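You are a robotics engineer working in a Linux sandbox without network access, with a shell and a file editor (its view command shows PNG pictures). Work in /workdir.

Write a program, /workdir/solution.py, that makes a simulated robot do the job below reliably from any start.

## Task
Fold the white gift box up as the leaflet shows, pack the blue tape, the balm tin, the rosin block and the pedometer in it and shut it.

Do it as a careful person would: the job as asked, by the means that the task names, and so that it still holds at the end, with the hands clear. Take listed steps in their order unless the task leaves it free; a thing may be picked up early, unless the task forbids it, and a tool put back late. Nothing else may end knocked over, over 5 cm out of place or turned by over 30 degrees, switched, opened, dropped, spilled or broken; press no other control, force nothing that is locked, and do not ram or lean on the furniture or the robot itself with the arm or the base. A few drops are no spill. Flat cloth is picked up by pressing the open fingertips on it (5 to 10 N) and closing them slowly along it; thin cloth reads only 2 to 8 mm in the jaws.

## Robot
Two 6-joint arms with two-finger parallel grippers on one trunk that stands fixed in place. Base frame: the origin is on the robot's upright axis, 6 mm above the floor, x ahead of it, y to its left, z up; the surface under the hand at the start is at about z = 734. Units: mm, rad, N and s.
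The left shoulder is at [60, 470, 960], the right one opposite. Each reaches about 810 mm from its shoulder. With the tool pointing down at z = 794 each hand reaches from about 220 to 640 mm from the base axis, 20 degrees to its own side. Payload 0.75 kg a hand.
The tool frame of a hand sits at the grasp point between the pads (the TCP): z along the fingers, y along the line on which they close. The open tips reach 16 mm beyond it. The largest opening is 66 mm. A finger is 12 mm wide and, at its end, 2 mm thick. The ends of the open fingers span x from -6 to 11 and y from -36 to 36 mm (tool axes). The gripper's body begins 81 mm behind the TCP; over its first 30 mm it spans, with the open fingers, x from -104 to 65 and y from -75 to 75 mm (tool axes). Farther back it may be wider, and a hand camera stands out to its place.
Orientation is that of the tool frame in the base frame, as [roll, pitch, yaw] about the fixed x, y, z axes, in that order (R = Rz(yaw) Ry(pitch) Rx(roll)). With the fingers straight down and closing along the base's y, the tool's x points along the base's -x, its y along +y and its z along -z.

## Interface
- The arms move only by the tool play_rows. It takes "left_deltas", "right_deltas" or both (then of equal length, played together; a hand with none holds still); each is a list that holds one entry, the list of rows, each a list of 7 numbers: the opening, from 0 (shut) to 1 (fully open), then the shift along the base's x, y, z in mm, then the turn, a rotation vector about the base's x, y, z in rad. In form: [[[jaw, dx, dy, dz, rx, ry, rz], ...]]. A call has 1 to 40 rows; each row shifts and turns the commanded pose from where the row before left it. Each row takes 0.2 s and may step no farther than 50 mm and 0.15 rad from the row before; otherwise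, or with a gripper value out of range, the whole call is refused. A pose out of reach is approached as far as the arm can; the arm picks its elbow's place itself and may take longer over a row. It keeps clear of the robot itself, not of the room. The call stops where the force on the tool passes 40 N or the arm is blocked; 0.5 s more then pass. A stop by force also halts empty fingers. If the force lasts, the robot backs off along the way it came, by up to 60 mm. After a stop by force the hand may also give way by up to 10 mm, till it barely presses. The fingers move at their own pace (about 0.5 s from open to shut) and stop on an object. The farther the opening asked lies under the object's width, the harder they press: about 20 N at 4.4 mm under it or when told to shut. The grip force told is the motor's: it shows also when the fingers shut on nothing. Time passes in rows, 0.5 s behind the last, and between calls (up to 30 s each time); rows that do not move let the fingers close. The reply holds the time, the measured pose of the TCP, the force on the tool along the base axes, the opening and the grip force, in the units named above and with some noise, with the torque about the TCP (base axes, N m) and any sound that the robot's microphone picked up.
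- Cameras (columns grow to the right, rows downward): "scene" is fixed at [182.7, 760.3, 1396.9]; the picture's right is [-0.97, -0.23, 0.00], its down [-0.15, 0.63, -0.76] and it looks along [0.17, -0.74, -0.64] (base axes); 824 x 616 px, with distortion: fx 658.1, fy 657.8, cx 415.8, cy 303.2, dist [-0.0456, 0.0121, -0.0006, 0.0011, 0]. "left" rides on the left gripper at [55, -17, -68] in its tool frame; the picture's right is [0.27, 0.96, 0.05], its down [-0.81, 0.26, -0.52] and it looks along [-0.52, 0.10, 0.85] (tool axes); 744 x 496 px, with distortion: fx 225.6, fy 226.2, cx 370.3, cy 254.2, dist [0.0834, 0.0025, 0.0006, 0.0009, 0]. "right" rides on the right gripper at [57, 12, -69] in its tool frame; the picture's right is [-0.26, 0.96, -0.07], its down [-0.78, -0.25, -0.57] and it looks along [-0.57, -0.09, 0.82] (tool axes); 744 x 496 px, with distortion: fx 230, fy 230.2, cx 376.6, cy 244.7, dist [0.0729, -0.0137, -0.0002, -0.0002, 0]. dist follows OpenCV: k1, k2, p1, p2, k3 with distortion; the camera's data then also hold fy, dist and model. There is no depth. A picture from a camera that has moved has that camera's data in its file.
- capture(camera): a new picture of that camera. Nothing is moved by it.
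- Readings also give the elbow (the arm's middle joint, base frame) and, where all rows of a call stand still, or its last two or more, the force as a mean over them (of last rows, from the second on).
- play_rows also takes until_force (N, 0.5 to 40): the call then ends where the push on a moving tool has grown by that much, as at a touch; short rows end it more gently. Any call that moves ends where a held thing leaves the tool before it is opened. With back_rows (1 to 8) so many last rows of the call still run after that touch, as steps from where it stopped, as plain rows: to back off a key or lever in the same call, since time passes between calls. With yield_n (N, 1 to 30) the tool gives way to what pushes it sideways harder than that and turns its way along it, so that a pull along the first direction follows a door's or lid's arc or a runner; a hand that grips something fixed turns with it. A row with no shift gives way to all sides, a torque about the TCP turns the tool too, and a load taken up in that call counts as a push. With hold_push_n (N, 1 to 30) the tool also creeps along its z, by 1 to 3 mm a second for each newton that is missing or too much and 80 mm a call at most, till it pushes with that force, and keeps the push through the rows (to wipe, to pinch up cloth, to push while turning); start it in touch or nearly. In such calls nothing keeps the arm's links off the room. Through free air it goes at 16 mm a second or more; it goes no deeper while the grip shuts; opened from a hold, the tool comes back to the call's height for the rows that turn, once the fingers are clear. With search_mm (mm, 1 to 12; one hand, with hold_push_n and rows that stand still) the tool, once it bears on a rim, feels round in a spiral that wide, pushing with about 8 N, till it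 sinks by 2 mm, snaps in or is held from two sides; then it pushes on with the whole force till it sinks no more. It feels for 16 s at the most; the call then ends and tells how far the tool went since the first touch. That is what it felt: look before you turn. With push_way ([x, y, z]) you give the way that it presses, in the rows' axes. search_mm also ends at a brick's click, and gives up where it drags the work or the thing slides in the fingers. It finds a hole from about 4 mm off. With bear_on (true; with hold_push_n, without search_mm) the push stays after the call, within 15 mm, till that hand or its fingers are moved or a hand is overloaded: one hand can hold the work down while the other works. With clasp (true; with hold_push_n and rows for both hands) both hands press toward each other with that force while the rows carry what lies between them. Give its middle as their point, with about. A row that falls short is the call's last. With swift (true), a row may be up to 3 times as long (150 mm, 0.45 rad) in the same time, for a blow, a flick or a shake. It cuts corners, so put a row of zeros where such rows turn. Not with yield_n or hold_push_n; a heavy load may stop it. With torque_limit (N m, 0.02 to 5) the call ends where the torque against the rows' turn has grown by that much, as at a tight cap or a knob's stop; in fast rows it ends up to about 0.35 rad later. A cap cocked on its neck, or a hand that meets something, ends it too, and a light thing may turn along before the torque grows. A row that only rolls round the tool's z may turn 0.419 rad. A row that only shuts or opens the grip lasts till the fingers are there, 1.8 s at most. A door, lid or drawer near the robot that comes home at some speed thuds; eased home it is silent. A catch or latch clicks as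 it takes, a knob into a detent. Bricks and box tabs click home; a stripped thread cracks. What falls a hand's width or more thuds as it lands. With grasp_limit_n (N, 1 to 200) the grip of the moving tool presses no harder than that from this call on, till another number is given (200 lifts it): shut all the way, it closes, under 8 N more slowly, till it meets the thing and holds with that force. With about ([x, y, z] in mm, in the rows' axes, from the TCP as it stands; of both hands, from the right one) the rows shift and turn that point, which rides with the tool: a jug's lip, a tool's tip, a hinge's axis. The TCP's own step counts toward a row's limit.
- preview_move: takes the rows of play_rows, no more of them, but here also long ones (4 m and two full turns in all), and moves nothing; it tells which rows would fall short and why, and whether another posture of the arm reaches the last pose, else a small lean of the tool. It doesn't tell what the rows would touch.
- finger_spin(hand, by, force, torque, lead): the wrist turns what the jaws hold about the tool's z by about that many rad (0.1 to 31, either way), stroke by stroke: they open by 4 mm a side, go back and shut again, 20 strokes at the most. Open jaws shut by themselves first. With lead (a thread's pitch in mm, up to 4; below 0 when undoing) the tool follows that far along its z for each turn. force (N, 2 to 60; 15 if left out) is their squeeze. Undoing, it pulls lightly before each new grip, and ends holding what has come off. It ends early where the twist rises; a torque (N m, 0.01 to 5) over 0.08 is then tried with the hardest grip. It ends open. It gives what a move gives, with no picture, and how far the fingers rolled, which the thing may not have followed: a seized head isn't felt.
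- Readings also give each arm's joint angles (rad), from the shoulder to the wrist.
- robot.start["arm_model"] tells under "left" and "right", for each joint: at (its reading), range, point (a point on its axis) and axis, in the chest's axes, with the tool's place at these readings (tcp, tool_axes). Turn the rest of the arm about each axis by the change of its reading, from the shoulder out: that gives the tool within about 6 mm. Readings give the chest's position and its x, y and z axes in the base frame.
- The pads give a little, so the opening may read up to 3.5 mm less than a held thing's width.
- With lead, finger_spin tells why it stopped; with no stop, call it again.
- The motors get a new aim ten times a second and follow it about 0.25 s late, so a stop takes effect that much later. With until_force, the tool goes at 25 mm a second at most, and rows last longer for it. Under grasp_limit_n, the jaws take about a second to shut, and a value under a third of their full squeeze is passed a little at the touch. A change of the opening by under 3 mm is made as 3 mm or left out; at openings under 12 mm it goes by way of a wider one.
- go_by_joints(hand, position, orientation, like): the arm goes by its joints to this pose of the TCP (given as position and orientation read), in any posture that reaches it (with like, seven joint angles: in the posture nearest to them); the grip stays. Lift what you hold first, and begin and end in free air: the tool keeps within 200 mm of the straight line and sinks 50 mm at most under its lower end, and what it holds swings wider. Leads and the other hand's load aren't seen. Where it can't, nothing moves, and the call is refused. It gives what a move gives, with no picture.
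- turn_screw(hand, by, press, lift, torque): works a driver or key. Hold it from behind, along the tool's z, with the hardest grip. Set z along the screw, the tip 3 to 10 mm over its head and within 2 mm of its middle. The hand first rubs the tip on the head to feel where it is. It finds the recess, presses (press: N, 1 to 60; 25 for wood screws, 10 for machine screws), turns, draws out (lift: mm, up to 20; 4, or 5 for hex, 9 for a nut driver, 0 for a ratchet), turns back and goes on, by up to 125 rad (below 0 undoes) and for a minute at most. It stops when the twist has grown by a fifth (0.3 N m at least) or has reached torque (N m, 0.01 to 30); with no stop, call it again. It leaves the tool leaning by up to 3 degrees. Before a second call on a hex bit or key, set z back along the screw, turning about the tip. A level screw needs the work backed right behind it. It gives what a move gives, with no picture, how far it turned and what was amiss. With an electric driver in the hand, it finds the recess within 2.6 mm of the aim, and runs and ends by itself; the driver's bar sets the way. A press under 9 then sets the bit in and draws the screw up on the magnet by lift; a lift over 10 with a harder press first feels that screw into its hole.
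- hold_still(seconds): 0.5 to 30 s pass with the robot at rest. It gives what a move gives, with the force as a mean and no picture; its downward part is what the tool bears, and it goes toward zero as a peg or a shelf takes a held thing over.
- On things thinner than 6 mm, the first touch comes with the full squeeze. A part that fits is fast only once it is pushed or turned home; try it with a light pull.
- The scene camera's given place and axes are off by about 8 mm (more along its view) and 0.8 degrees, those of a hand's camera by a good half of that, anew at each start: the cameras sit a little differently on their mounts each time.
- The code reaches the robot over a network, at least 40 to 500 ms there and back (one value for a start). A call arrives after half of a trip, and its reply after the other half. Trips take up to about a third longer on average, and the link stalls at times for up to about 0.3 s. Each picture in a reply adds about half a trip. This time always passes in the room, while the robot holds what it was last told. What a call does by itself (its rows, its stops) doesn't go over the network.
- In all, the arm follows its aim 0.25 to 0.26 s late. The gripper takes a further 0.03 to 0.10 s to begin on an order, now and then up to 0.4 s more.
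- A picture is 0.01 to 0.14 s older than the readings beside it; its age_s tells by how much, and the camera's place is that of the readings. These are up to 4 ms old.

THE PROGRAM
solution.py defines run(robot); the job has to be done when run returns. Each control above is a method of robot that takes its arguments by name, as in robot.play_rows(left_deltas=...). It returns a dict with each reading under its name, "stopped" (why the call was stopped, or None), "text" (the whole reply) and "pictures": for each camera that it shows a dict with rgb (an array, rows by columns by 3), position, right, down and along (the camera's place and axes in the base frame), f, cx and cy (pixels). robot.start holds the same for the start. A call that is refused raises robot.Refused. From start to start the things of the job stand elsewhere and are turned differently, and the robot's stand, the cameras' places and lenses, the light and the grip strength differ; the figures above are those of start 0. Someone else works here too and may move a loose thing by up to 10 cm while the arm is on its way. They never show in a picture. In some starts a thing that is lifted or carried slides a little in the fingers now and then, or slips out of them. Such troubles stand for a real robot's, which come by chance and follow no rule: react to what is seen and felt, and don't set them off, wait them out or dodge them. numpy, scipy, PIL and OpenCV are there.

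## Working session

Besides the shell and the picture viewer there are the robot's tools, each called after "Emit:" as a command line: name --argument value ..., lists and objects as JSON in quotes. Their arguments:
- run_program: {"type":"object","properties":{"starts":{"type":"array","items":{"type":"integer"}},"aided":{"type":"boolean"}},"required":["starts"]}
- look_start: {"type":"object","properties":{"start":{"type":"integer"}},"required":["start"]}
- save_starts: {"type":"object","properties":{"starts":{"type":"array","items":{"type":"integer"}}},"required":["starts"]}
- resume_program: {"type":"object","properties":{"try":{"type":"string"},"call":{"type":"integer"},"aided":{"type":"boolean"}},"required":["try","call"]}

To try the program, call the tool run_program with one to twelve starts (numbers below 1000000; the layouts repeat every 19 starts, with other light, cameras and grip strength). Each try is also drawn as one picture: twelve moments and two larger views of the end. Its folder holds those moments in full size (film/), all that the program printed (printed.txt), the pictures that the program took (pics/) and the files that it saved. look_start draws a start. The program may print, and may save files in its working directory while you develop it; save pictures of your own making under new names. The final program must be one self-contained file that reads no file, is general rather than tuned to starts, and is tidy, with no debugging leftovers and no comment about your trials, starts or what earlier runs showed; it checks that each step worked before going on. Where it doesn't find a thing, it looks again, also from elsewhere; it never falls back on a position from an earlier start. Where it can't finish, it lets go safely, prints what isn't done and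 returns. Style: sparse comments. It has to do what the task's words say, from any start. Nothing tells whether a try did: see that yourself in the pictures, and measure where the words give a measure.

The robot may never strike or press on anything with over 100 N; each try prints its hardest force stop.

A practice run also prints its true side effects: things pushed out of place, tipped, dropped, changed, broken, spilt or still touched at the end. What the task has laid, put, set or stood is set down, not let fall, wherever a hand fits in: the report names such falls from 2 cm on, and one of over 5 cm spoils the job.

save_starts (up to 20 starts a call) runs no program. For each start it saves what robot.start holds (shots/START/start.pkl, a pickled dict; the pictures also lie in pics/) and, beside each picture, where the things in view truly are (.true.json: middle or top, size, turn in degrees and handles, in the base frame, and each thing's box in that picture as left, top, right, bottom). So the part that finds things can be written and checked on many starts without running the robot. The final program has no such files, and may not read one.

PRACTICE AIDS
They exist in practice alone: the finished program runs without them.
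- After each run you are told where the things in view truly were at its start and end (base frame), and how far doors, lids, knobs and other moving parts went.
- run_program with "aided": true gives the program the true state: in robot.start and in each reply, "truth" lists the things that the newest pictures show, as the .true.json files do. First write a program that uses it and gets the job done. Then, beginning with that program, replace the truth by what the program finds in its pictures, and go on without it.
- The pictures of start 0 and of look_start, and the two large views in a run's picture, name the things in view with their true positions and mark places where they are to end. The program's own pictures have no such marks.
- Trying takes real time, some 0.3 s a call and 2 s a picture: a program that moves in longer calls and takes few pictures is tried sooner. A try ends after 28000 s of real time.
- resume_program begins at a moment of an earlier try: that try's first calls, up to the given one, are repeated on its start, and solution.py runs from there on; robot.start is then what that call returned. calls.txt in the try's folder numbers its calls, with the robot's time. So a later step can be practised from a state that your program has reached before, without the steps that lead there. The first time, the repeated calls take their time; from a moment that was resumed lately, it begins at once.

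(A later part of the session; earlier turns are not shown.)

```bash
cd /workdir && cat src/70_job.py src/80_run.py
```

```text
# ---------------------------------------------------------------- the job

# A fold is done once its panel stands at the least angle; after tells what angles the stroke usually leaves.
Fold = namedtuple("Fold", "stroke hand panel least after play", defaults=[Folder.stroke])

FRONT = [Fold(Folder.start_side, "left", "left side", 6, {"left side": 13}),
         Fold(Folder.start_side, "right", "right side", 6, {"right side": 10, "left side": 20}),
         Fold(Folder.fold_side, "right", "left side", 68, {"left side": 87, "left front ear": -18, "left back ear": -18}),
         Fold(Folder.fold_side, "left", "right side", 68, {"right side": 87, "right front ear": -12, "right back ear": -12}),
         Fold(Folder.fold_ear, "right", "left front ear", 76, {"left front ear": 86}),
         Fold(Folder.fold_ear, "right", "right front ear", 76, {"right front ear": 86}),
         Fold(Folder.straighten_side, "right", "left side", 84, {"left side": 87}),
         Fold(Folder.straighten_side, "left", "right side", 84, {"right side": 87}),
         Fold(Folder.start_front, "left", "front", 14, {"front": 22}),
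         Fold(Folder.roll_front, "right", "inner", 80, {"front": 90, "top": 82, "inner": 97})]
BACK = [Fold(Folder.fold_ear, "left", "left back ear", 76, {"left back ear": 87}),
        Fold(Folder.fold_ear, "left", "right back ear", 76, {"right back ear": 87}),
        Fold(Folder.raise_lid, "left", "back", 30, {"back": 42, "lid": 12}, Folder.tip_and_lift)]
LID = [Fold(Folder.bend, "left", "right wing", 84, {"right wing": 89}),
       Fold(Folder.bend, "left", "left wing", 84, {"left wing": 89, "flap": -18}),
       Fold(Folder.bend, "left", "flap", 62, {"flap": 70, "back": 24})]
SPOTS = (35, 35), (-35, 35), (35, -33), (-35, -33)


class Job(Folder):
    STAGES = {"find_blank": "finding the box", "map_table": "finding the tray", "make_room": "laying the box out",
              "recalibrate": "measuring the box", "fold_front": "folding the sides and the front",
              "fold_back": "folding the back", "fold_lid": "folding the wings and the flap",
              "pack": "packing the goods", "return_tray": "putting the tray back", "shut": "shutting the lid"}

    def crowding(self, P, trays):
        """The cost of having the box's low points P close to other things."""
        rooms = [self.table.read(self.table.to_things, P)] + [outside(apply(inv(T), P), TRAY) for T in trays]
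        return 3 * sum(tight(room.min(), 25) for room in rooms)

    def choices(self, fold):
        return fold.stroke(self, getattr(self, fold.hand), fold.panel)

    def burdens(self, folds, trays, more=()):
        """What makes it hard to do the folds, and more strokes, where the box is."""
        now, P = self.box, self.box.balls()[:, :3]
        yield self.crowding(P[P[:, 2] < self.ground + 20], trays) + 3 * tight(P[:, 0].min() - TRUNK_X, 25)
        yield 3 * tight(self.table.read(self.table.to_edge, now.place[None, :3, 3])[0] - 94, 25)
        for fold in folds:
            if self.box.angles[fold.panel] < fold.least:
                yield self.weigh(*self.choices(fold))[1]
                self.box = self.box.folded(**fold.after)
        for stroke in more:
            yield self.weigh(*stroke())[1]

    def station(self, wish, *work):
        """The place near the wished one with the least burden for the work, and its cost."""
        now, tried = self.box, set()
        best, least = np.zeros(3), np.inf
        straight, slanted = np.array([0 * X, X, Y, Z, -X, -Y, -Z]), np.array([*product((0, 1, -1), repeat=3)])
        for steps, enough in ((3 * straight, 0.9), (straight, 0.9), (slanted * (1, 4, 1), 3 + len(work[0]) / 5)):
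            while least > enough and (fresh := [offset for offset in best + steps if tuple(offset) not in tried]):
                offset = fresh[0]
                tried.add(tuple(offset))
                self.box = Box(shift(*offset[:2] * 10, 0) @ wish @ pose(rot(Z * offset[2] * 0.05)), now.angles)
                if (cost := sum_below(self.burdens(*work), least) + (norm(offset) / 7) ** 2) < least:
                    best, least, place = offset, cost, self.box.place
        self.box = now
        return place, least

    def wish(self, x, y, yaw):
        return level(x, y, self.box.place[2, 3], rad(yaw))

    def bring_box(self, goal, within):
        for _ in range(4):
            mm, angle = gap(self.box.place, goal)
            if max(mm, 200 * angle) < within:
                return
            with self.trial():
                (self.carry if self.box.angles["inner"] > 70 else self.drag)(goal)
            self.observe(("back", "lid") if self.box.angles["back"] > 5 else ())

    def make_ready(self, folds, more=()):
        """Bring the box back where it has strayed far, and shift it where the next stroke would be cramped."""
        self.bring_box(self.site, 45)
        for _ in range(3):
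            now = self.box
            burden, self.box = sum(self.burdens(folds, [self.tray], more)), now
            if burden < 2:
                return
            site, least = self.station(now.place, folds, [self.tray], more)
            if least > burden - 1:
                return
            self.site = site
            self.bring_box(site, 8)

    def move_tray(self, goal):
        def crowded(grip, *_):
            return tight(min(good.distance(grip[:3, 3]) for good in loose), 30) if loose else 0

        loose = [good for good in self.goods if not good.packed]
        for tries in range(4):
            self.find_tray()
            mm, angle = gap(self.tray, goal)
            if max(mm, 100 * angle) < 15 + 6 * tries:
                return
            if loose:
                self.find_goods(loose, self.tray)
            P, along, _ = rim(TRAY - 2, 12, TRAY_FLOOR + 0.5, 30)
            grips = [self.tray @ tool(p, deg(np.arctan2(a[1], a[0]))) for p, a in zip(P, along)]
            grips.sort(key=lambda T: abs(np.cross(T[:3, 3] - self.tray[:3, 3], goal[:3, 3] - self.tray[:3, 3])[2]))
            with self.trial():
                option, = self.choose(self.pinches(self.right, grips[:10], goal @ inv(self.tray), 22, cost=crowded))
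                self.hover(option)
                self.perform(option)
                self.tray = goal
        raise Failed("the tray would not slide")

    def make_room(self):
        wish = self.wish(382, 90, 8)
        self.site, cost = self.station(wish, FRONT, [self.tray])
        site, least = self.station(wish, FRONT, [])
        if cost > least + 2.5:
            self.site, card, outline = site, Box(site).balls()[:, :3], rim(TRAY, 12, 0)[0]

            def unfit(T):
                rooms = [self.table.read(field, apply(T, outline)) for field in (self.table.to_edge, self.table.to_things)]
                return (self.crowding(card, [T]) + tight(np.min(rooms), 30)
                        + norm(T[:2, 3] - (400, -250)) / 300)

            self.move_tray(min((shift(x, y, 0) @ self.tray for x in range(-150, 151, 15) for y in range(-360, 0, 15)), key=unfit))
        self.observe()
        self.bring_box(self.site, 20)

    def recalibrate(self):
        self.survey.new_place(self.box.place)
        self.calibrate_arms()

    def fold(self, folds):
        """Do the first fold that is not as it should be, until all are."""
        def due(i):
            missed = any(tries[k] >= max(tries[i], 1) for k in range(i + 1, len(folds)) if folds[k].panel == folds[i].panel)
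            return self.box.angles[folds[i].panel] < max(folds[i].least * (1 - 0.025 * tries[i]), 25 * missed)

        names, tries = list(dict.fromkeys(name for fold in folds for name in fold.after)), [0] * len(folds)
        while True:
            self.observe(names)
            if (i := next(filter(due, range(len(folds))), None)) is None:
                return
            fold, self.attempt = folds[i], tries[i]
            if self.attempt == 4:
                raise Failed(f"the {fold.panel} would not fold")
            tries[i] += 1
            self.make_ready([fold])
            with self.trial():
                fold.play(self, *self.choose(*self.choices(fold)))
                self.box = self.box.folded(**fold.after)

    def fold_front(self):
        self.fold(FRONT)

    def fold_back(self):
        self.site, _ = self.station(self.wish(400, 45, 12), BACK, [self.tray])
        self.bring_box(self.site, 15)
        self.fold(BACK)

    def fold_lid(self):
        self.site, _ = self.station(self.wish(390, 45, 20), LID, [self.tray])
        self.bring_box(self.site, 15)
        self.fold(LID)

    def transfers(self, good, spot):
        """Options that pick a good up and lay it on a spot in the box, with the same lean at both ends."""
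        others, lid = [other for other in self.goods if other is not good], self.box.balls(["lid", "flap", "left wing"])

        def jaw(spin):
            return min(OPEN, 16 + (good.width if good.round or spin % 180 else 2 * good.half[1]))

        def path(spin, lean, turned):
            L = pose(rot(Y * rad(lean)))
            pick = good.place @ tool((0, 0, 7), spin) @ L, jaw(spin)
            lay = self.box.place @ tool((*spot, 7 + CARD / 2), turned) @ L, jaw(spin) - 7
            return [(pick[0] @ shift(0, 0, -70), pick[1]), pick, lay, above(lay, 65)]

        def crowded(spin, *more):
            T, opening = path(spin, *more)[1]
            tips = apply(T, np.outer((-1, 1), Y * (opening / 2 + 4)))
            B = hand_balls(inv(self.box.place) @ T, opening)
            walls = tight((np.hypot(outside(B, 82), np.maximum(B[:, 2] - WALL, 0)) - B[:, 3]).min(), 9)
            return 2 * walls + 2 * sum(tight(other.distance(tips).min(), 20) for other in others) + (opening - jaw(90)) / 10

        choices = range(0, 360, 20 if good.round else 90), (0, -15, 15, -25, 25, -35, 35), (0, 90, 180, 270)
        return [option for arm in (self.arms if self.in_box(good) else [self.right])
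                for option in options(arm, path, *choices, cost=crowded, avoid=lid, smooth=False)],

    def transfer(self, good, option):
        arm, planned = option.arm, good.place
        self.hover(option)
        if not good.find([good.view, self.look(arm)], self.ground + TRAY_FLOOR):
            raise Failed(f"the {good.name} has moved")
        good.place[:3, :3] = planned[:3, :3]
        _, (A, _), (B, jaw), _ = option.path()
        self.near(arm, A @ shift(0, 0, -26))
        self.work(arm, A)
        if arm.at[2, 3] > A[2, 3] + 8:
            raise Failed(f"a finger did not get past the {good.name}")
        self.grip(arm, 0)
        width = arm.width
        if not good.width - 7 < width < jaw + 3:
            raise Failed(f"the {good.name} is not in the fingers")
        ways = []
        for t in np.linspace(0, 1, 12):
            p, q = blend(A, B, t)[:3, 3], arm.joints(A) * (1 - t) + arm.joints(B) * t
            height = np.interp(outside(apply(inv(self.box.place), p), 88), (60, 110), (66, 36))
            ways.append(pose(arm.fk(q + arm.offset)[:3, :3], p + Z * height))
        self.move(arm, ways[0])
        self.swing(arm, [arm.joints(T) for T in ways[1:]], 0)
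        for step in partial(self.near, arm, B, 10), partial(self.work, arm, B), partial(self.grip, arm, width + 11):
            if abs(arm.width - width) > 6:
                raise Failed(f"the {good.name} has slipped")
            step()
        self.leave(arm, 70)

    def in_box(self, good):
        spot = apply(inv(self.box.place), good.place[:3, 3])[:2]
        return tuple(spot) if outside(spot, 64) < 0 else None

    def free_spot(self):
        taken = [good.packed for good in self.goods if good.packed]
        return max(SPOTS, key=lambda spot: min([55, *(abs(vec(*spot) - other).max() for other in taken)]))

    def pack(self):
        self.find_goods(self.goods, self.tray)
        for good in self.goods:
            for tries in range(5):
                spot, laid = self.free_spot(), False
                self.observe(("back", "lid"))
                if self.in_box(good):
                    self.find_goods([good], self.box.place)
                else:
                    self.make_ready([], [partial(self.transfers, good, spot)])
                    self.find_goods([good], self.tray, self.box.place)
                with self.trial():
                    self.transfer(good, *self.choose(*self.transfers(good, spot)))
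                    laid = True
                self.find_goods([good], self.box.place, self.tray)
                if self.in_box(good) and (laid or tries > 2):
                    good.packed = self.in_box(good)
                    break
            else:
                raise Failed(f"the {good.name} could not be laid in the box")

    def shut(self):
        for tries in range(5):
            self.observe(("back", "lid", "flap"))
            if self.box.angles["back"] + self.box.angles["lid"] > 168:
                return
            if tries == 4:
                raise Failed("the lid would not stay shut")
            if tries:
                self.fold(LID[:2])
            self.make_ready([], [self.closings])
            with self.trial():
                self.close_lid(*self.choose(*self.closings()))
                self.box = self.box.folded(back=88, lid=93, flap=87)

    def return_tray(self):
        home = self.table.tray
        if self.tray is home:
            return
        self.observe(("back", "lid"))
        wishes = [shift(0, mm, 0) @ self.box.place for mm in range(0, 400, 10)]
        wish = min(wishes, key=lambda T: self.crowding(apply(T, GRIDS["floor"]), [home]))
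        self.site, _ = self.station(wish, [], [home], [self.closings])
        self.bring_box(self.site, 10)
        self.move_tray(home)



def run(robot):
    job, todo = Job(robot), dict(Job.STAGES)
    try:
        for stage in Job.STAGES:
            getattr(job, stage)()
            del todo[stage]
    except (Failed, robot.Refused) as trouble:
        job.let_go()
        print(f"Stopped: {trouble}. Not done: {', '.join(todo.values())}.")
    for arm in job.arms:
        with suppress(Failed, robot.Refused):
            job.park(arm)
```

```bash
cd /workdir && sed -n 185,250p runs/079_start71/log.txt | cut -c1-260; ls runs/079_start71 | head -20; ls runs/079_start71/pics | wc -l
```

```text
#352         r(-2,-101,12.5)e(1,0,-0)w0F(-0,-2,1)16
#353         r(-2,-102,1.1)e(1,-0,-2)w0F(-1,-4,-17)25
#354         r(-2,-102,1.1)e(1,-0,-2)w0F(-1,-4,-17)25
#355         r(-2,-102,1.1)e(1,-0,-2)w0F(-1,-4,-17)24
#356   glance (365,90,8) Ls=88 Rs=86 Lf=81 Rf=84 Lb=-14 Rb=-9 | err [1.9 1.6] 0.0  q 86 62 87
#357         l(84,50,32.4)e(2,0,-1)w30F(-1,-1,1)7 r(-2,-103,1.1)e(1,-0,-2)w0F(-1,-4,-17)24
#358         l(82,51,31.8)e(-0,1,-1)w30F(1,1,1)15 r(-2,-103,1.1)e(1,-0,-2)w0F(-1,-4,-17)24
#359         l(83,52,24.5)e(0,2,-1)w30F(-1,-2,-0)5 r(-2,-103,1.1)e(1,-0,-2)w0F(-1,-4,-17)24
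#360         l(82,52,24.3)e(-0,2,-1)w2F(0,-2,-1)5 r(-2,-103,1.1)e(1,-0,-2)w0F(-1,-4,-17)24
#361         l(82,-6,114.2)e(-1,2,-0)w2F(-0,-1,3)37 r(-2,-103,1.1)e(1,-1,-2)w0F(-2,-4,-16)24
#363         l(81,26,83.5)e(-1,-1,4)w2F(1,0,-3)19 r(-2,-103,1.0)e(1,-1,-2)w0F(-2,-4,-16)23
#364         l(81,25,83.3)e(-1,-2,3)w2F(2,1,-3)17 r(-5,-103,71.1)e(-2,-1,-2)w0F(1,-1,1)8
#366         l(83,48,27.4)e(1,-2,2)w2F(-1,-1,-2)8
#367         l(82,50,25.9)e(-0,0,0)w30F(-0,-1,-0)15
#368         l(83,51,74.4)e(0,1,-1)w30F(-1,-2,0)9
#375 see (368,88,8) Ls=85 Rs=86 Lf=80 Rf=84 Lb=-14 Rb=-9 F=22 | err [1.1 0.5] 0.0  q 413 213 484
#375 ===== roll_front cost 0.73 | r j1 0.14 room 39 [-90,12] | l j4 0.41 room 73 [(0,60),0,(20,-50)] | apart 21
#377   glance (368,87,8) Ls=85 Rs=86 Lf=80 Rf=84 Lb=-14 Rb=-9 F=22 | err [1.4 0.7] 0.1  q 209 131 255
#378         l(2,55,13.6)e(0,0,0)w0F(-1,-1,-0)7
#379         l(-0,56,3.2)e(-2,1,-0)w0F(1,1,-19)24
#380         l(-0,56,3.2)e(-2,1,-0)w0F(1,-0,-20)24
#381   glance (368,87,8) Ls=85 Rs=86 Lf=80 Rf=84 Lb=-14 Rb=-9 F=22 | err [2.5 1.7] 0.0  q 121 49 124
#382         l(-2,55,3.2)e(-2,1,-0)w0F(1,-0,-20)23 r(-0,-196,34.5)e(-0,-0,0)w0F(-1,-0,-0)12
#383         l(-1,57,3.3)e(-2,3,0)w0F(-0,-4,-22)26 r(-1,-95,86.9)e(-1,-19,80)w0F(-56,184,-166)14
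#384         l(-1,57,3.3)e(-2,3,0)w0F(-0,-4,-22)25 r(2,-73,12.6)e(2,4,5)w30F(1,3,-5)26
#385         l(-1,58,4.6)e(-2,4,1)w0F(-1,-8,-25)4 r(6,-79,12.8)e(6,-3,5)w9F(-3,6,-5)10
#385    [ stopped in row 4 (left hand): the force on the tool passed its limit at 40 N (the readings are from after the stop); the commanded pose is now the mea ]
#386         l(-1,58,4.8)e(1,0,0)w0F(-0,-1,-1)4 r(-1,-161,40.8)e(-1,35,-45)w0F(-92,-165,125)5
#387         l(-1,58,4.8)e(1,0,0)w0F(-0,-1,-1)4 r(-0,-197,83.0)e(-0,-1,-3)w0F(0,-1,2)9
#387 >> !#387 a move was cut short (stopped in row 4 (left hand): the force on the tool p!
#387 trial > fold > stroke > perform > grip > play > send
#388         l(0,59,5.0)e(1,1,0)w0F(-0,-1,-1)6 r(-0,-197,83.0)e(-0,-1,-3)w0F(0,-1,2)9
#389         l(1,61,69.7)e(0,2,-4)w0F(1,1,4)9 r(-0,-197,83.0)e(-0,-1,-3)w0F(0,-1,2)9
#391         r(-0,-199,77.9)e(-0,-2,-5)w0F(2,1,3)12
#392         r(-1,-200,80.5)e(-0,-1,-2)w0F(-0,-2,1)9
#398 see (369,90,8) Ls=87 Rs=86 Lf=85 Rf=84 Lb=-14 Rb=-9 F=51 T=52 I=57 | LOST q 225 125 469
#403 see (369,90,8) Ls=87 Rs=85 Lf=85 Rf=84 Lb=-14 Rb=-9 F=51 T=52 I=57 | LOST q 334 151 598
#408 see (369,90,8) Ls=87 Rs=86 Lf=85 Rf=84 Lb=-14 Rb=-9 F=51 T=52 I=57 | err [1.9 0.4] 0.1 Lf-4 Rf-22 F+19 T+56 I+51 q 510 173 552
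#408 ######## fold_back
#408 >> [430,25,12 c2.7]
#408 5s
#408 ===== pinches cost 0.06 | r j1 0.29 room 90 [0,-20]
#410   glance (369,90,8) Ls=87 Rs=85 Lf=85 Rf=84 Lb=-14 Rb=-9 F=51 T=52 I=57 | LOST q 19 16 101
#410 >> !#410 the box has moved!
#410 trial > bring_box > carry > stroke > glance
#411         r(1,-84,78.8)e(0,-0,0)w48F(-0,1,-0)24
#412         r(1,-84,81.7)e(-0,-0,-2)w48F(-1,-0,2)8
#418 see (369,90,8) Ls=87 Rs=86 Lf=85 Rf=84 Lb=-14 Rb=-9 F=51 T=52 I=57 | LOST q 377 163 527
#422 see (369,90,8) Ls=87 Rs=85 Lf=85 Rf=84 Lb=-14 Rb=-9 F=51 T=52 I=57 | LOST q 489 204 657
#426 see (369,90,8) Ls=87 Rs=86 Lf=85 Rf=84 Lb=-14 Rb=-9 F=51 T=52 I=57 | err [2.  0.2] 0.2 Lf+5 Rf+6 F+19 T+56 I+51 q 506 183 566
#426 ===== pinches cost 0.06 | r j1 0.29 room 90 [0,-20]
#428   glance (369,90,8) Ls=87 Rs=85 Lf=85 Rf=84 Lb=-14 Rb=-9 F=51 T=52 I=57 Rw=2 | LOST q 18 16 104
#428 >> !#428 the box has moved!
#428 trial > bring_box > carry > stroke > glance
#429         r(1,-83,79.4)e(1,0,0)w48F(-1,0,-0)11
#430         r(1,-82,85.0)e(1,1,1)w48F(-2,-1,1)14
#436 see (369,90,8) Ls=87 Rs=86 Lf=85 Rf=84 Lb=-14 Rb=-9 F=51 T=52 I=57 | LOST q 371 163 524
#440 see (369,90,8) Ls=87 Rs=85 Lf=85 Rf=84 Lb=-14 Rb=-9 F=51 T=52 I=57 | LOST q 536 205 700
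#444 see (369,90,8) Ls=87 Rs=86 Lf=85 Rf=84 Lb=-14 Rb=-9 F=51 T=52 I=57 | err [2.3 0.2] 0.1 Lf+5 Rf+6 F+19 T+56 I+51 q 509 175 565
#444 ===== pinches cost 0.06 | r j1 0.29 room 90 [0,-20]
#446   glance (369,90,8) Ls=87 Rs=85 Lf=85 Rf=84 Lb=-14 Rb=-9 F=51 T=52 I=57 Rw=2 | LOST q 19 16 104
#446 >> !#446 the box has moved!
#446 trial > bring_box > carry > stroke > glance
#447         r(1,-84,80.8)e(0,-0,1)w48F(-0,1,-1)22
#448         r(1,-85,83.9)e(-0,-1,-2)w48F(-1,-0,1)8
#454 see (369,90,8) Ls=87 Rs=86 Lf=85 Rf=84 Lb=-14 Rb=-9 F=51 T=52 I=57 | LOST q 370 164 517
calls.txt
ck_1000.pkl
ck_1123.pkl
ck_142.pkl
ck_1474.pkl
ck_168.pkl
ck_1825.pkl
ck_195.pkl
ck_2174.pkl
ck_218.pkl
ck_240.pkl
ck_2526.pkl
ck_260.pkl
ck_302.pkl
ck_320.pkl
ck_342.pkl
ck_369.pkl
ck_393.pkl
ck_480.pkl
ck_583.pkl
2126
```

```bash
cd /workdir && cat src/44_track.py src/50_eyes.py
```

```text
# ---------------------------------------------------------------- tracking the box

def panel_edges():
    """Points around every panel, the ways along and out of it there, its number, and which lie on cut edges."""
    outlines = [np.insert(np.array(panel[3], float), 2, 0, 1) for panel in PANELS.values()]
    parts = [edge_points(zip(outline, np.roll(outline, -1, 0)), 4) for outline in outlines]
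    P, along = map(np.vstack, zip(*parts))
    number = np.repeat(np.arange(len(parts)), [len(points) for points, _ in parts])
    return P, along, np.cross(along, Z), number, cKDTree(BLANK[0]).query(P)[0] < 2.5


*EDGES, PANEL_OF, CUT = panel_edges()
# The score needed to believe an unexpected angle. Wings and flap are often seen against the cluttered room.
PROOF = {name: 400 if parent == "lid" else 80 for name, (parent, *_) in PANELS.items()}
Match = namedtuple("Match", "camera cut found points normals pixels expected")


def edge_frames(box):
    return np.array([box.frame(name) for name in PANELS])[PANEL_OF]


def render(view, frames):
    """The box's mask, its outline's points on the panels, and which cut edges face the camera."""
    P, _, outward = EDGES
    rays = unit(P + np.einsum("nji,nj->ni", frames[:, :3, :3], frames[:, :3, 3] - view.eye))
    facing = -(rays * outward).sum(1)
    outline = P + np.outer(np.sign(facing * rays[:, 2]), Z * CARD / 2)
    uv, mask = np.int32(view.pixels(apply(frames, outline)) * 8), np.zeros(view.light.shape, np.uint8)
    for number in range(len(PANELS)):
        cv2.fillPoly(mask, [uv[PANEL_OF == number]], 1, shift=3)
    return mask, outline, CUT & (facing > 0.3)


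class Tracker:
    """Fits the folding box to pictures, by its outline against the table and by the brown of its cut edges."""

    def __init__(self, views, table, prior, names=()):
        self.views, self.prior, self.names = views, prior, names
        for view in views:
            warmth = cv2.GaussianBlur((view.colour[..., 0] - view.colour[..., 2]) / (view.light + 40), (0, 0), 0.8)
            view.brown = cv2.morphologyEx(warmth, cv2.MORPH_TOPHAT, np.ones((9, 9))) * (view.light > 50) * 30
            view.lines = cv2.GaussianBlur(np.clip(view.brown - 0.5, 0, 1), (0, 0), 1)
            view.card = (view.white & table.shows_in(view)).astype(np.float32) - view.table

    def score(self, box):
        frames = edge_frames(box)
        total = -sum(min(abs(box.angles[name] - self.prior.angles[name]) / 27, 1) * PROOF[name] for name in PANELS)
        for view in self.views:
            mask, _, brown = render(view, frames)
            uv = view.pixels(apply(frames[brown], EDGES[0][brown]))
            uv = uv[np.unique(np.round(uv / 2) @ (1, 1j), return_index=True)[1]]
            total += cv2.mean(view.card, mask)[0] * cv2.countNonZero(mask) + 15 * np.nansum(sample(view.lines, uv))
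        return total

    def climb(self, box, steps):
        moves = np.vstack([np.zeros(3), np.eye(3), -np.eye(3)])
        for step in steps:
            box = max((Box(box.place @ level(x, y, 0, yaw / 200), box.angles) for x, y, yaw in step * moves), key=self.score)
        return box

    def sweep(self, box):
        """Try each named crease at all its angles, and the lid's two creases together."""
        trials = [[{"top": t, name: t} if name == "inner" else {name: t}
                   for t in range({"ear": -60, "flap": -30}.get(name.split()[-1], 0), 112, 3)]
                  for name in self.names if name != "top"]
        if "lid" in self.names:
            trials.insert(0, [{"back": back, "lid": lid} for back, lid in product(range(0, 91, 10), repeat=2)])
        for changes in trials:
            box = max((box.folded(**change) for change in [{}, *changes]), key=self.score)
        return box

    def search(self):
        for steps in ((8, 8, 4, 4, 4, 2, 2, 2), np.repeat((32, 16, 8, 4, 2), 5)):
            box = self.prior
            for _ in range(2):
                box = self.sweep(self.climb(box, steps))
            box, outline, _, expected = self.refine(box, (6, 4, 3))
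            if outline >= max(150, 0.8 * (expected - 20)):
                return box

    def follow(self):
        box, outline, cuts, expected = self.refine(self.prior, (16, 10, 6, 4, 3))
        return box if outline + cuts / 3 >= 0.5 * (expected - 20) else None

    def matches(self, camera, frames, reach):
        view = self.views[camera]
        mask, outline, brown = render(view, frames)
        M, k = inv(view.camera) @ frames, np.arange(-reach - 1, reach + 1.01, 0.5)
        for cut, P in enumerate((outline, EDGES[0])):
            uv, n = edge_normals(view, apply(M, P), *(apply(M, P + way) - apply(M, P) for way in EDGES[1:]))
            line = uv[:, None] + n[:, None] * k[:, None]
            if cut:
                shows, strength = brown, sample(view.brown, line)[:, 2:-2]
            else:
                green, beyond = sample(view.green, line), sample(view.card, line[:, 2:-2] + 2.5 * n[:, None])
                strength = (green[:, 4:] - green[:, :-4]) * (green[:, :-4] < 0.6) * (beyond < -0.5) * 5
                shows = (sample(mask, uv + 2.5 * n) == 0) & (sample(view.light, line).min(1) > 45) & (abs(beyond[:, -1]) > 0.5)
            found, at, best = peaks(np.nan_to_num(strength), k[2:-2])
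            found &= shows & (best > 1)
            yield Match(camera, cut, found, P[found], n[found], (uv + n * at[:, None])[found], shows.sum())

    def refine(self, box, reaches):
        """Fit place and angles. Also counts the outline and cut points that agree, and the outline points in view."""
        def posed(x):
            return Box(box.place @ level(*x[:2], 0, x[2]), {name: box.angles[name] + d for name, d in zip(PANELS, x[3:])})

        def misses(x):
            frames, flaws = edge_frames(posed(x)), x[3 + len(PANELS):].reshape(-1, 7)
            for match in matches:
                view, flaw = self.views[match.camera], flaws[match.camera]
                uv = view.project(apply(twist(flaw) @ inv(view.camera) @ frames[match.found], match.points))
                yield ((uv - match.pixels) * match.normals).sum(1) + flaw[6] * (not match.cut)

        spread = np.r_[1, 1, 0.004, [2 if name in self.names else 0.5 for name in PANELS],
                       np.tile([0.0012] * 3 + [0.3] * 3 + [0.1], len(self.views))]
        x = np.zeros(len(spread))
        for reach in reaches:
            matches = [m for camera in range(len(self.views)) for m in self.matches(camera, edge_frames(posed(x)), reach)]
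            x, *_ = solve(lambda x: np.concatenate(list(misses(x))), x, spread, max(reach / 5, 0.8), 2)
        agree = [(abs(r) < 1.5).sum() for r in misses(x)]
        return posed(x), sum(agree[::2]), sum(agree[1::2]), sum(match.expected for match in matches[::2])


# ---------------------------------------------------------------- looking

SPINS = (0, -45, 45, -90, 90, -135, 135)
LEANS = [(0, 0), *product((20, 35, 50), (0, -50, 50))]


def leaning(arm, p, spin, lean, swing):
    """Fingertips at p, with the hand leaning toward its shoulder, or by the swing to one side of it."""
    x, y, _ = arm.shoulder - p
    return level(*p, np.arctan2(y, x) + rad(swing)) @ tool((0, 0, 0), 180 + spin - swing, (lean, 0))


def standing(arm, p, spin, lean):
    T = leaning(arm, p, spin, *lean)
    return T @ shift(*-lowest_corner(T)), 0


class Observer(Planner):
    """Calibrates the robot on the flat blank and keeps track of the box, the tray and the goods."""

    def __init__(self, robot):
        super().__init__(robot)
        self.survey, self.table, self.goods = Survey(self), None, all_goods()
        self.rng = np.random.default_rng(0)

    def picture(self, arm=None):
        name = arm.name if arm else "scene"
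        return View(self.robot.capture(camera=name)["pictures"][name], arm)

    def look(self, arm):
        return self.survey.calibrated(self.picture(arm))

    def adopt_survey(self):
        self.box, self.ground = Box(self.survey.box), self.survey.z - CARD / 2

    def overviews(self, arm, x=340):
        for y, spin in ((120, 30), (300, -30)):
            self.goto(arm, tool((x, y * arm.side, 1020), spin * arm.side), OPEN)
            yield self.picture(arm)

    def find_blank(self):
        def views():
            yield self.picture()
            yield self.picture(self.left)
            for arm in self.arms:
                yield from self.overviews(arm)
                yield self.picture()

        self.survey.forget()
        for view in views():
            camera = self.survey.camera(view.arm)
            guess = search_blank(view, camera, self.survey.z, rad(np.arange(-180, 180, 4)))
            if found := fit_blank(view, inv(camera) @ guess):
                self.survey.new_place(camera @ found[0])
                self.survey.add(view, *found)
                return self.adopt_survey()
        raise Failed("the flat box was not found")

    def sight_blank(self, view):
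        camera, box = self.survey.camera(view.arm), self.survey.box
        found = fit_blank(view, inv(camera) @ box)
        if not found:
            guess = search_blank(view, camera, self.survey.z, heading(box) + rad(np.arange(-30, 31, 3)), box[:2, 3])
            found = fit_blank(view, inv(camera) @ guess)
        if found:
            self.survey.add(view, *found)
            self.adopt_survey()
        return bool(found)

    def viewpoints(self, arm, count):
        """Varied postures from which the hand's camera sees much of the blank."""
        rng, postures = self.rng, []
        for _ in range(3000):
            p = apply(self.survey.box, rng.uniform((-90, -260, 60), (50, 200, 170)))
            T = tool(p, rng.uniform(-180, 180), rng.uniform(-32, 32, 2))
            q, body = arm.joints(T), apply(T, (-20, 0, -110))
            rays = unit(apply(inv(T @ arm.bracket) @ self.survey.box, BLANK[0][::8]))
            seen = (abs(rays[:, 0]) < 1.3 * rays[:, 2]) & (abs(rays[:, 1] / rays[:, 2] + 0.45) < 0.5)
            if (arm.margin(q) > 0.12 and abs(q[3]) < 1.3 and seen.mean() > 0.45
                    and apply(inv(self.survey.box), body)[0] < 90 and self.room(balls(arm, q, OPEN)) > 35):
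                postures.append(q)
        if len(postures) < count:
            raise Failed(f"the flat box is out of the {arm.name} hand's sight")
        postures = np.array(postures)
        chosen = [postures[norm(postures - np.median(postures, 0)).argmin()]]
        while len(chosen) < count:
            chosen.append(postures[norm((postures[:, None] - chosen) * [3, 3, 2, 2, 1.5, 0.8]).min(1).argmax()])
        return [arm.fk(q + arm.offset) for q in chosen[:1] + sorted(chosen[1:], key=lambda q: q[5])]

    def touch(self, arm):
        """Lower the shut fingertips until they rest on the blank, which tells how long the fingers are."""
        def path(x, y, spin, lean):
            stop = standing(arm, apply(self.box.place, (x, y, CARD / 2)), spin, lean)
            return [above(stop, 70), stop]

        option, = self.choose(options(arm, path, (0, -40), (0, -50, 50, -110, 110, -160), (0,), LEANS))
        hover, (T, _) = option.stops
        self.goto(arm, *hover)
        self.near(arm, T, 18)
        reached = [np.inf, arm.at[2, 3]]
        for height in np.arange(12, -29, -4):
            q = arm.q
            self.work(arm, shift(0, 0, height) @ T, step=2)
            reached.append(arm.at[2, 3])
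            if reached[-3] - reached[-1] < 2.5:
                self.survey.touches[arm] = q
                self.survey.adjust()
                self.adopt_survey()
                return self.leave(arm, 90)
        raise Failed("the fingertips did not meet the card")

    def survey_from(self, arm, count):
        views = []
        self.park(self.other(arm))
        for _ in range(3):
            for T in self.viewpoints(arm, count):
                self.goto(arm, T, OPEN)
                if self.sight_blank(view := self.picture(arm)):
                    views.append(view)
                if len(views) == count:
                    return views
        raise Failed(f"the {arm.name} hand's camera does not find the flat box")

    def calibrate_arms(self):
        """Start afresh if the sightings disagree, as they do when the blank is moved meanwhile."""
        for _ in range(3):
            with self.trial():
                views = self.survey_from(self.left, 5) + self.survey_from(self.right, 6) + self.survey_from(self.left, 2)
                for arm in self.arms:
                    self.touch(arm)
                if self.survey.sound:
                    return views
            self.find_blank()
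        raise Failed("the cameras and joints could not be calibrated")

    def map_table(self):
        views = self.calibrate_arms()
        for x in (340, 410, 290):
            views += [view for arm in self.arms for view in self.overviews(arm, x)]
            self.table = Table(map(self.survey.calibrated, views), self.box.place, self.right.shoulder)
            self.things, self.tray = self.table.leaflet, self.table.tray
            if self.tray is not None:
                return
        raise Failed("the tray was not found")

    def watch(self, arm, place, distance, leans, spin=0, again=0):
        """Point the hand's camera at a place from a distance, turned another way each time it looks again."""
        def path(spin, lean):
            T = pose(rot(rad([-lean[1], lean[0], 0])) @ place[:3, :3], place[:3, 3]) @ tool((0, 0, 0), spin)
            return [(T @ shift(0, 0, -distance - 20 * again) @ inv(arm.gaze), OPEN)]

        spin += (0, 150, -60, -150)[again] * arm.side
        option, = self.choose(options(arm, path, spin + vec(0, -20, 20, -45, 45), leans, upright=0,
                                      cost=lambda turned, lean: ((turned - spin) / 70) ** 2 + norm(vec(*lean) - leans[0]) / 80))
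        self.goto(arm, *option.stops[0])

    def observe(self, names=()):
        """See where the box is and how far the named creases are folded."""
        for again in range(3):
            place = self.box.place
            with suppress(Failed):
                self.watch(self.right, place @ shift(0, 20, 20), 340, [*product((-18, -5), (-35, -25, -45))], 0, again)
                self.watch(self.left, place @ shift(0, 70, 50), 320, [*product((15, 0), (22, 10, 34))], 180, again)
            if box := Tracker([self.look(arm) for arm in self.arms], self.table, self.box, names).search():
                hidden = {"left front ear": 90, "right front ear": 90} if box.angles["inner"] > 70 else {}
                self.box = box.folded(**hidden)
                return
        raise Failed("the box was lost from sight")

    def glance(self, arm):
        """Follow a small shift of the box."""
        if not (box := Tracker([self.look(arm)], self.table, self.box).follow()):
            raise Failed("the box has moved")
        self.box = box

    def views_of(self, place):
        for again in range(4):
            with suppress(Failed):
                self.watch(self.right, place, 290, [*product((-10, 0, -25), np.roll((0, -30, 15, -15), -again))], 0, again)
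                yield self.look(self.right)

    def find_tray(self):
        views = []
        for view in self.views_of(self.tray):
            views.append(view)
            if (tray := self.table.find_tray(views, self.tray)) is not None:
                self.tray = tray
                return
        raise Failed("the tray was not found")

    def find_goods(self, wanted, *places):
        """Look until the wanted goods are seen, and note the other loose ones that show."""
        z, views = self.ground + TRAY_FLOOR, []
        for place in places:
            for view in self.views_of(place):
                views = views[-1:] + [view]
                seen = [good for good in self.goods if not good.packed and good.find([view], z)]
                wanted = [good for good in wanted if good not in seen and not good.find(views, z)]
                if not wanted:
                    return
        raise Failed(f"the {wanted[0].name} was not found")
```

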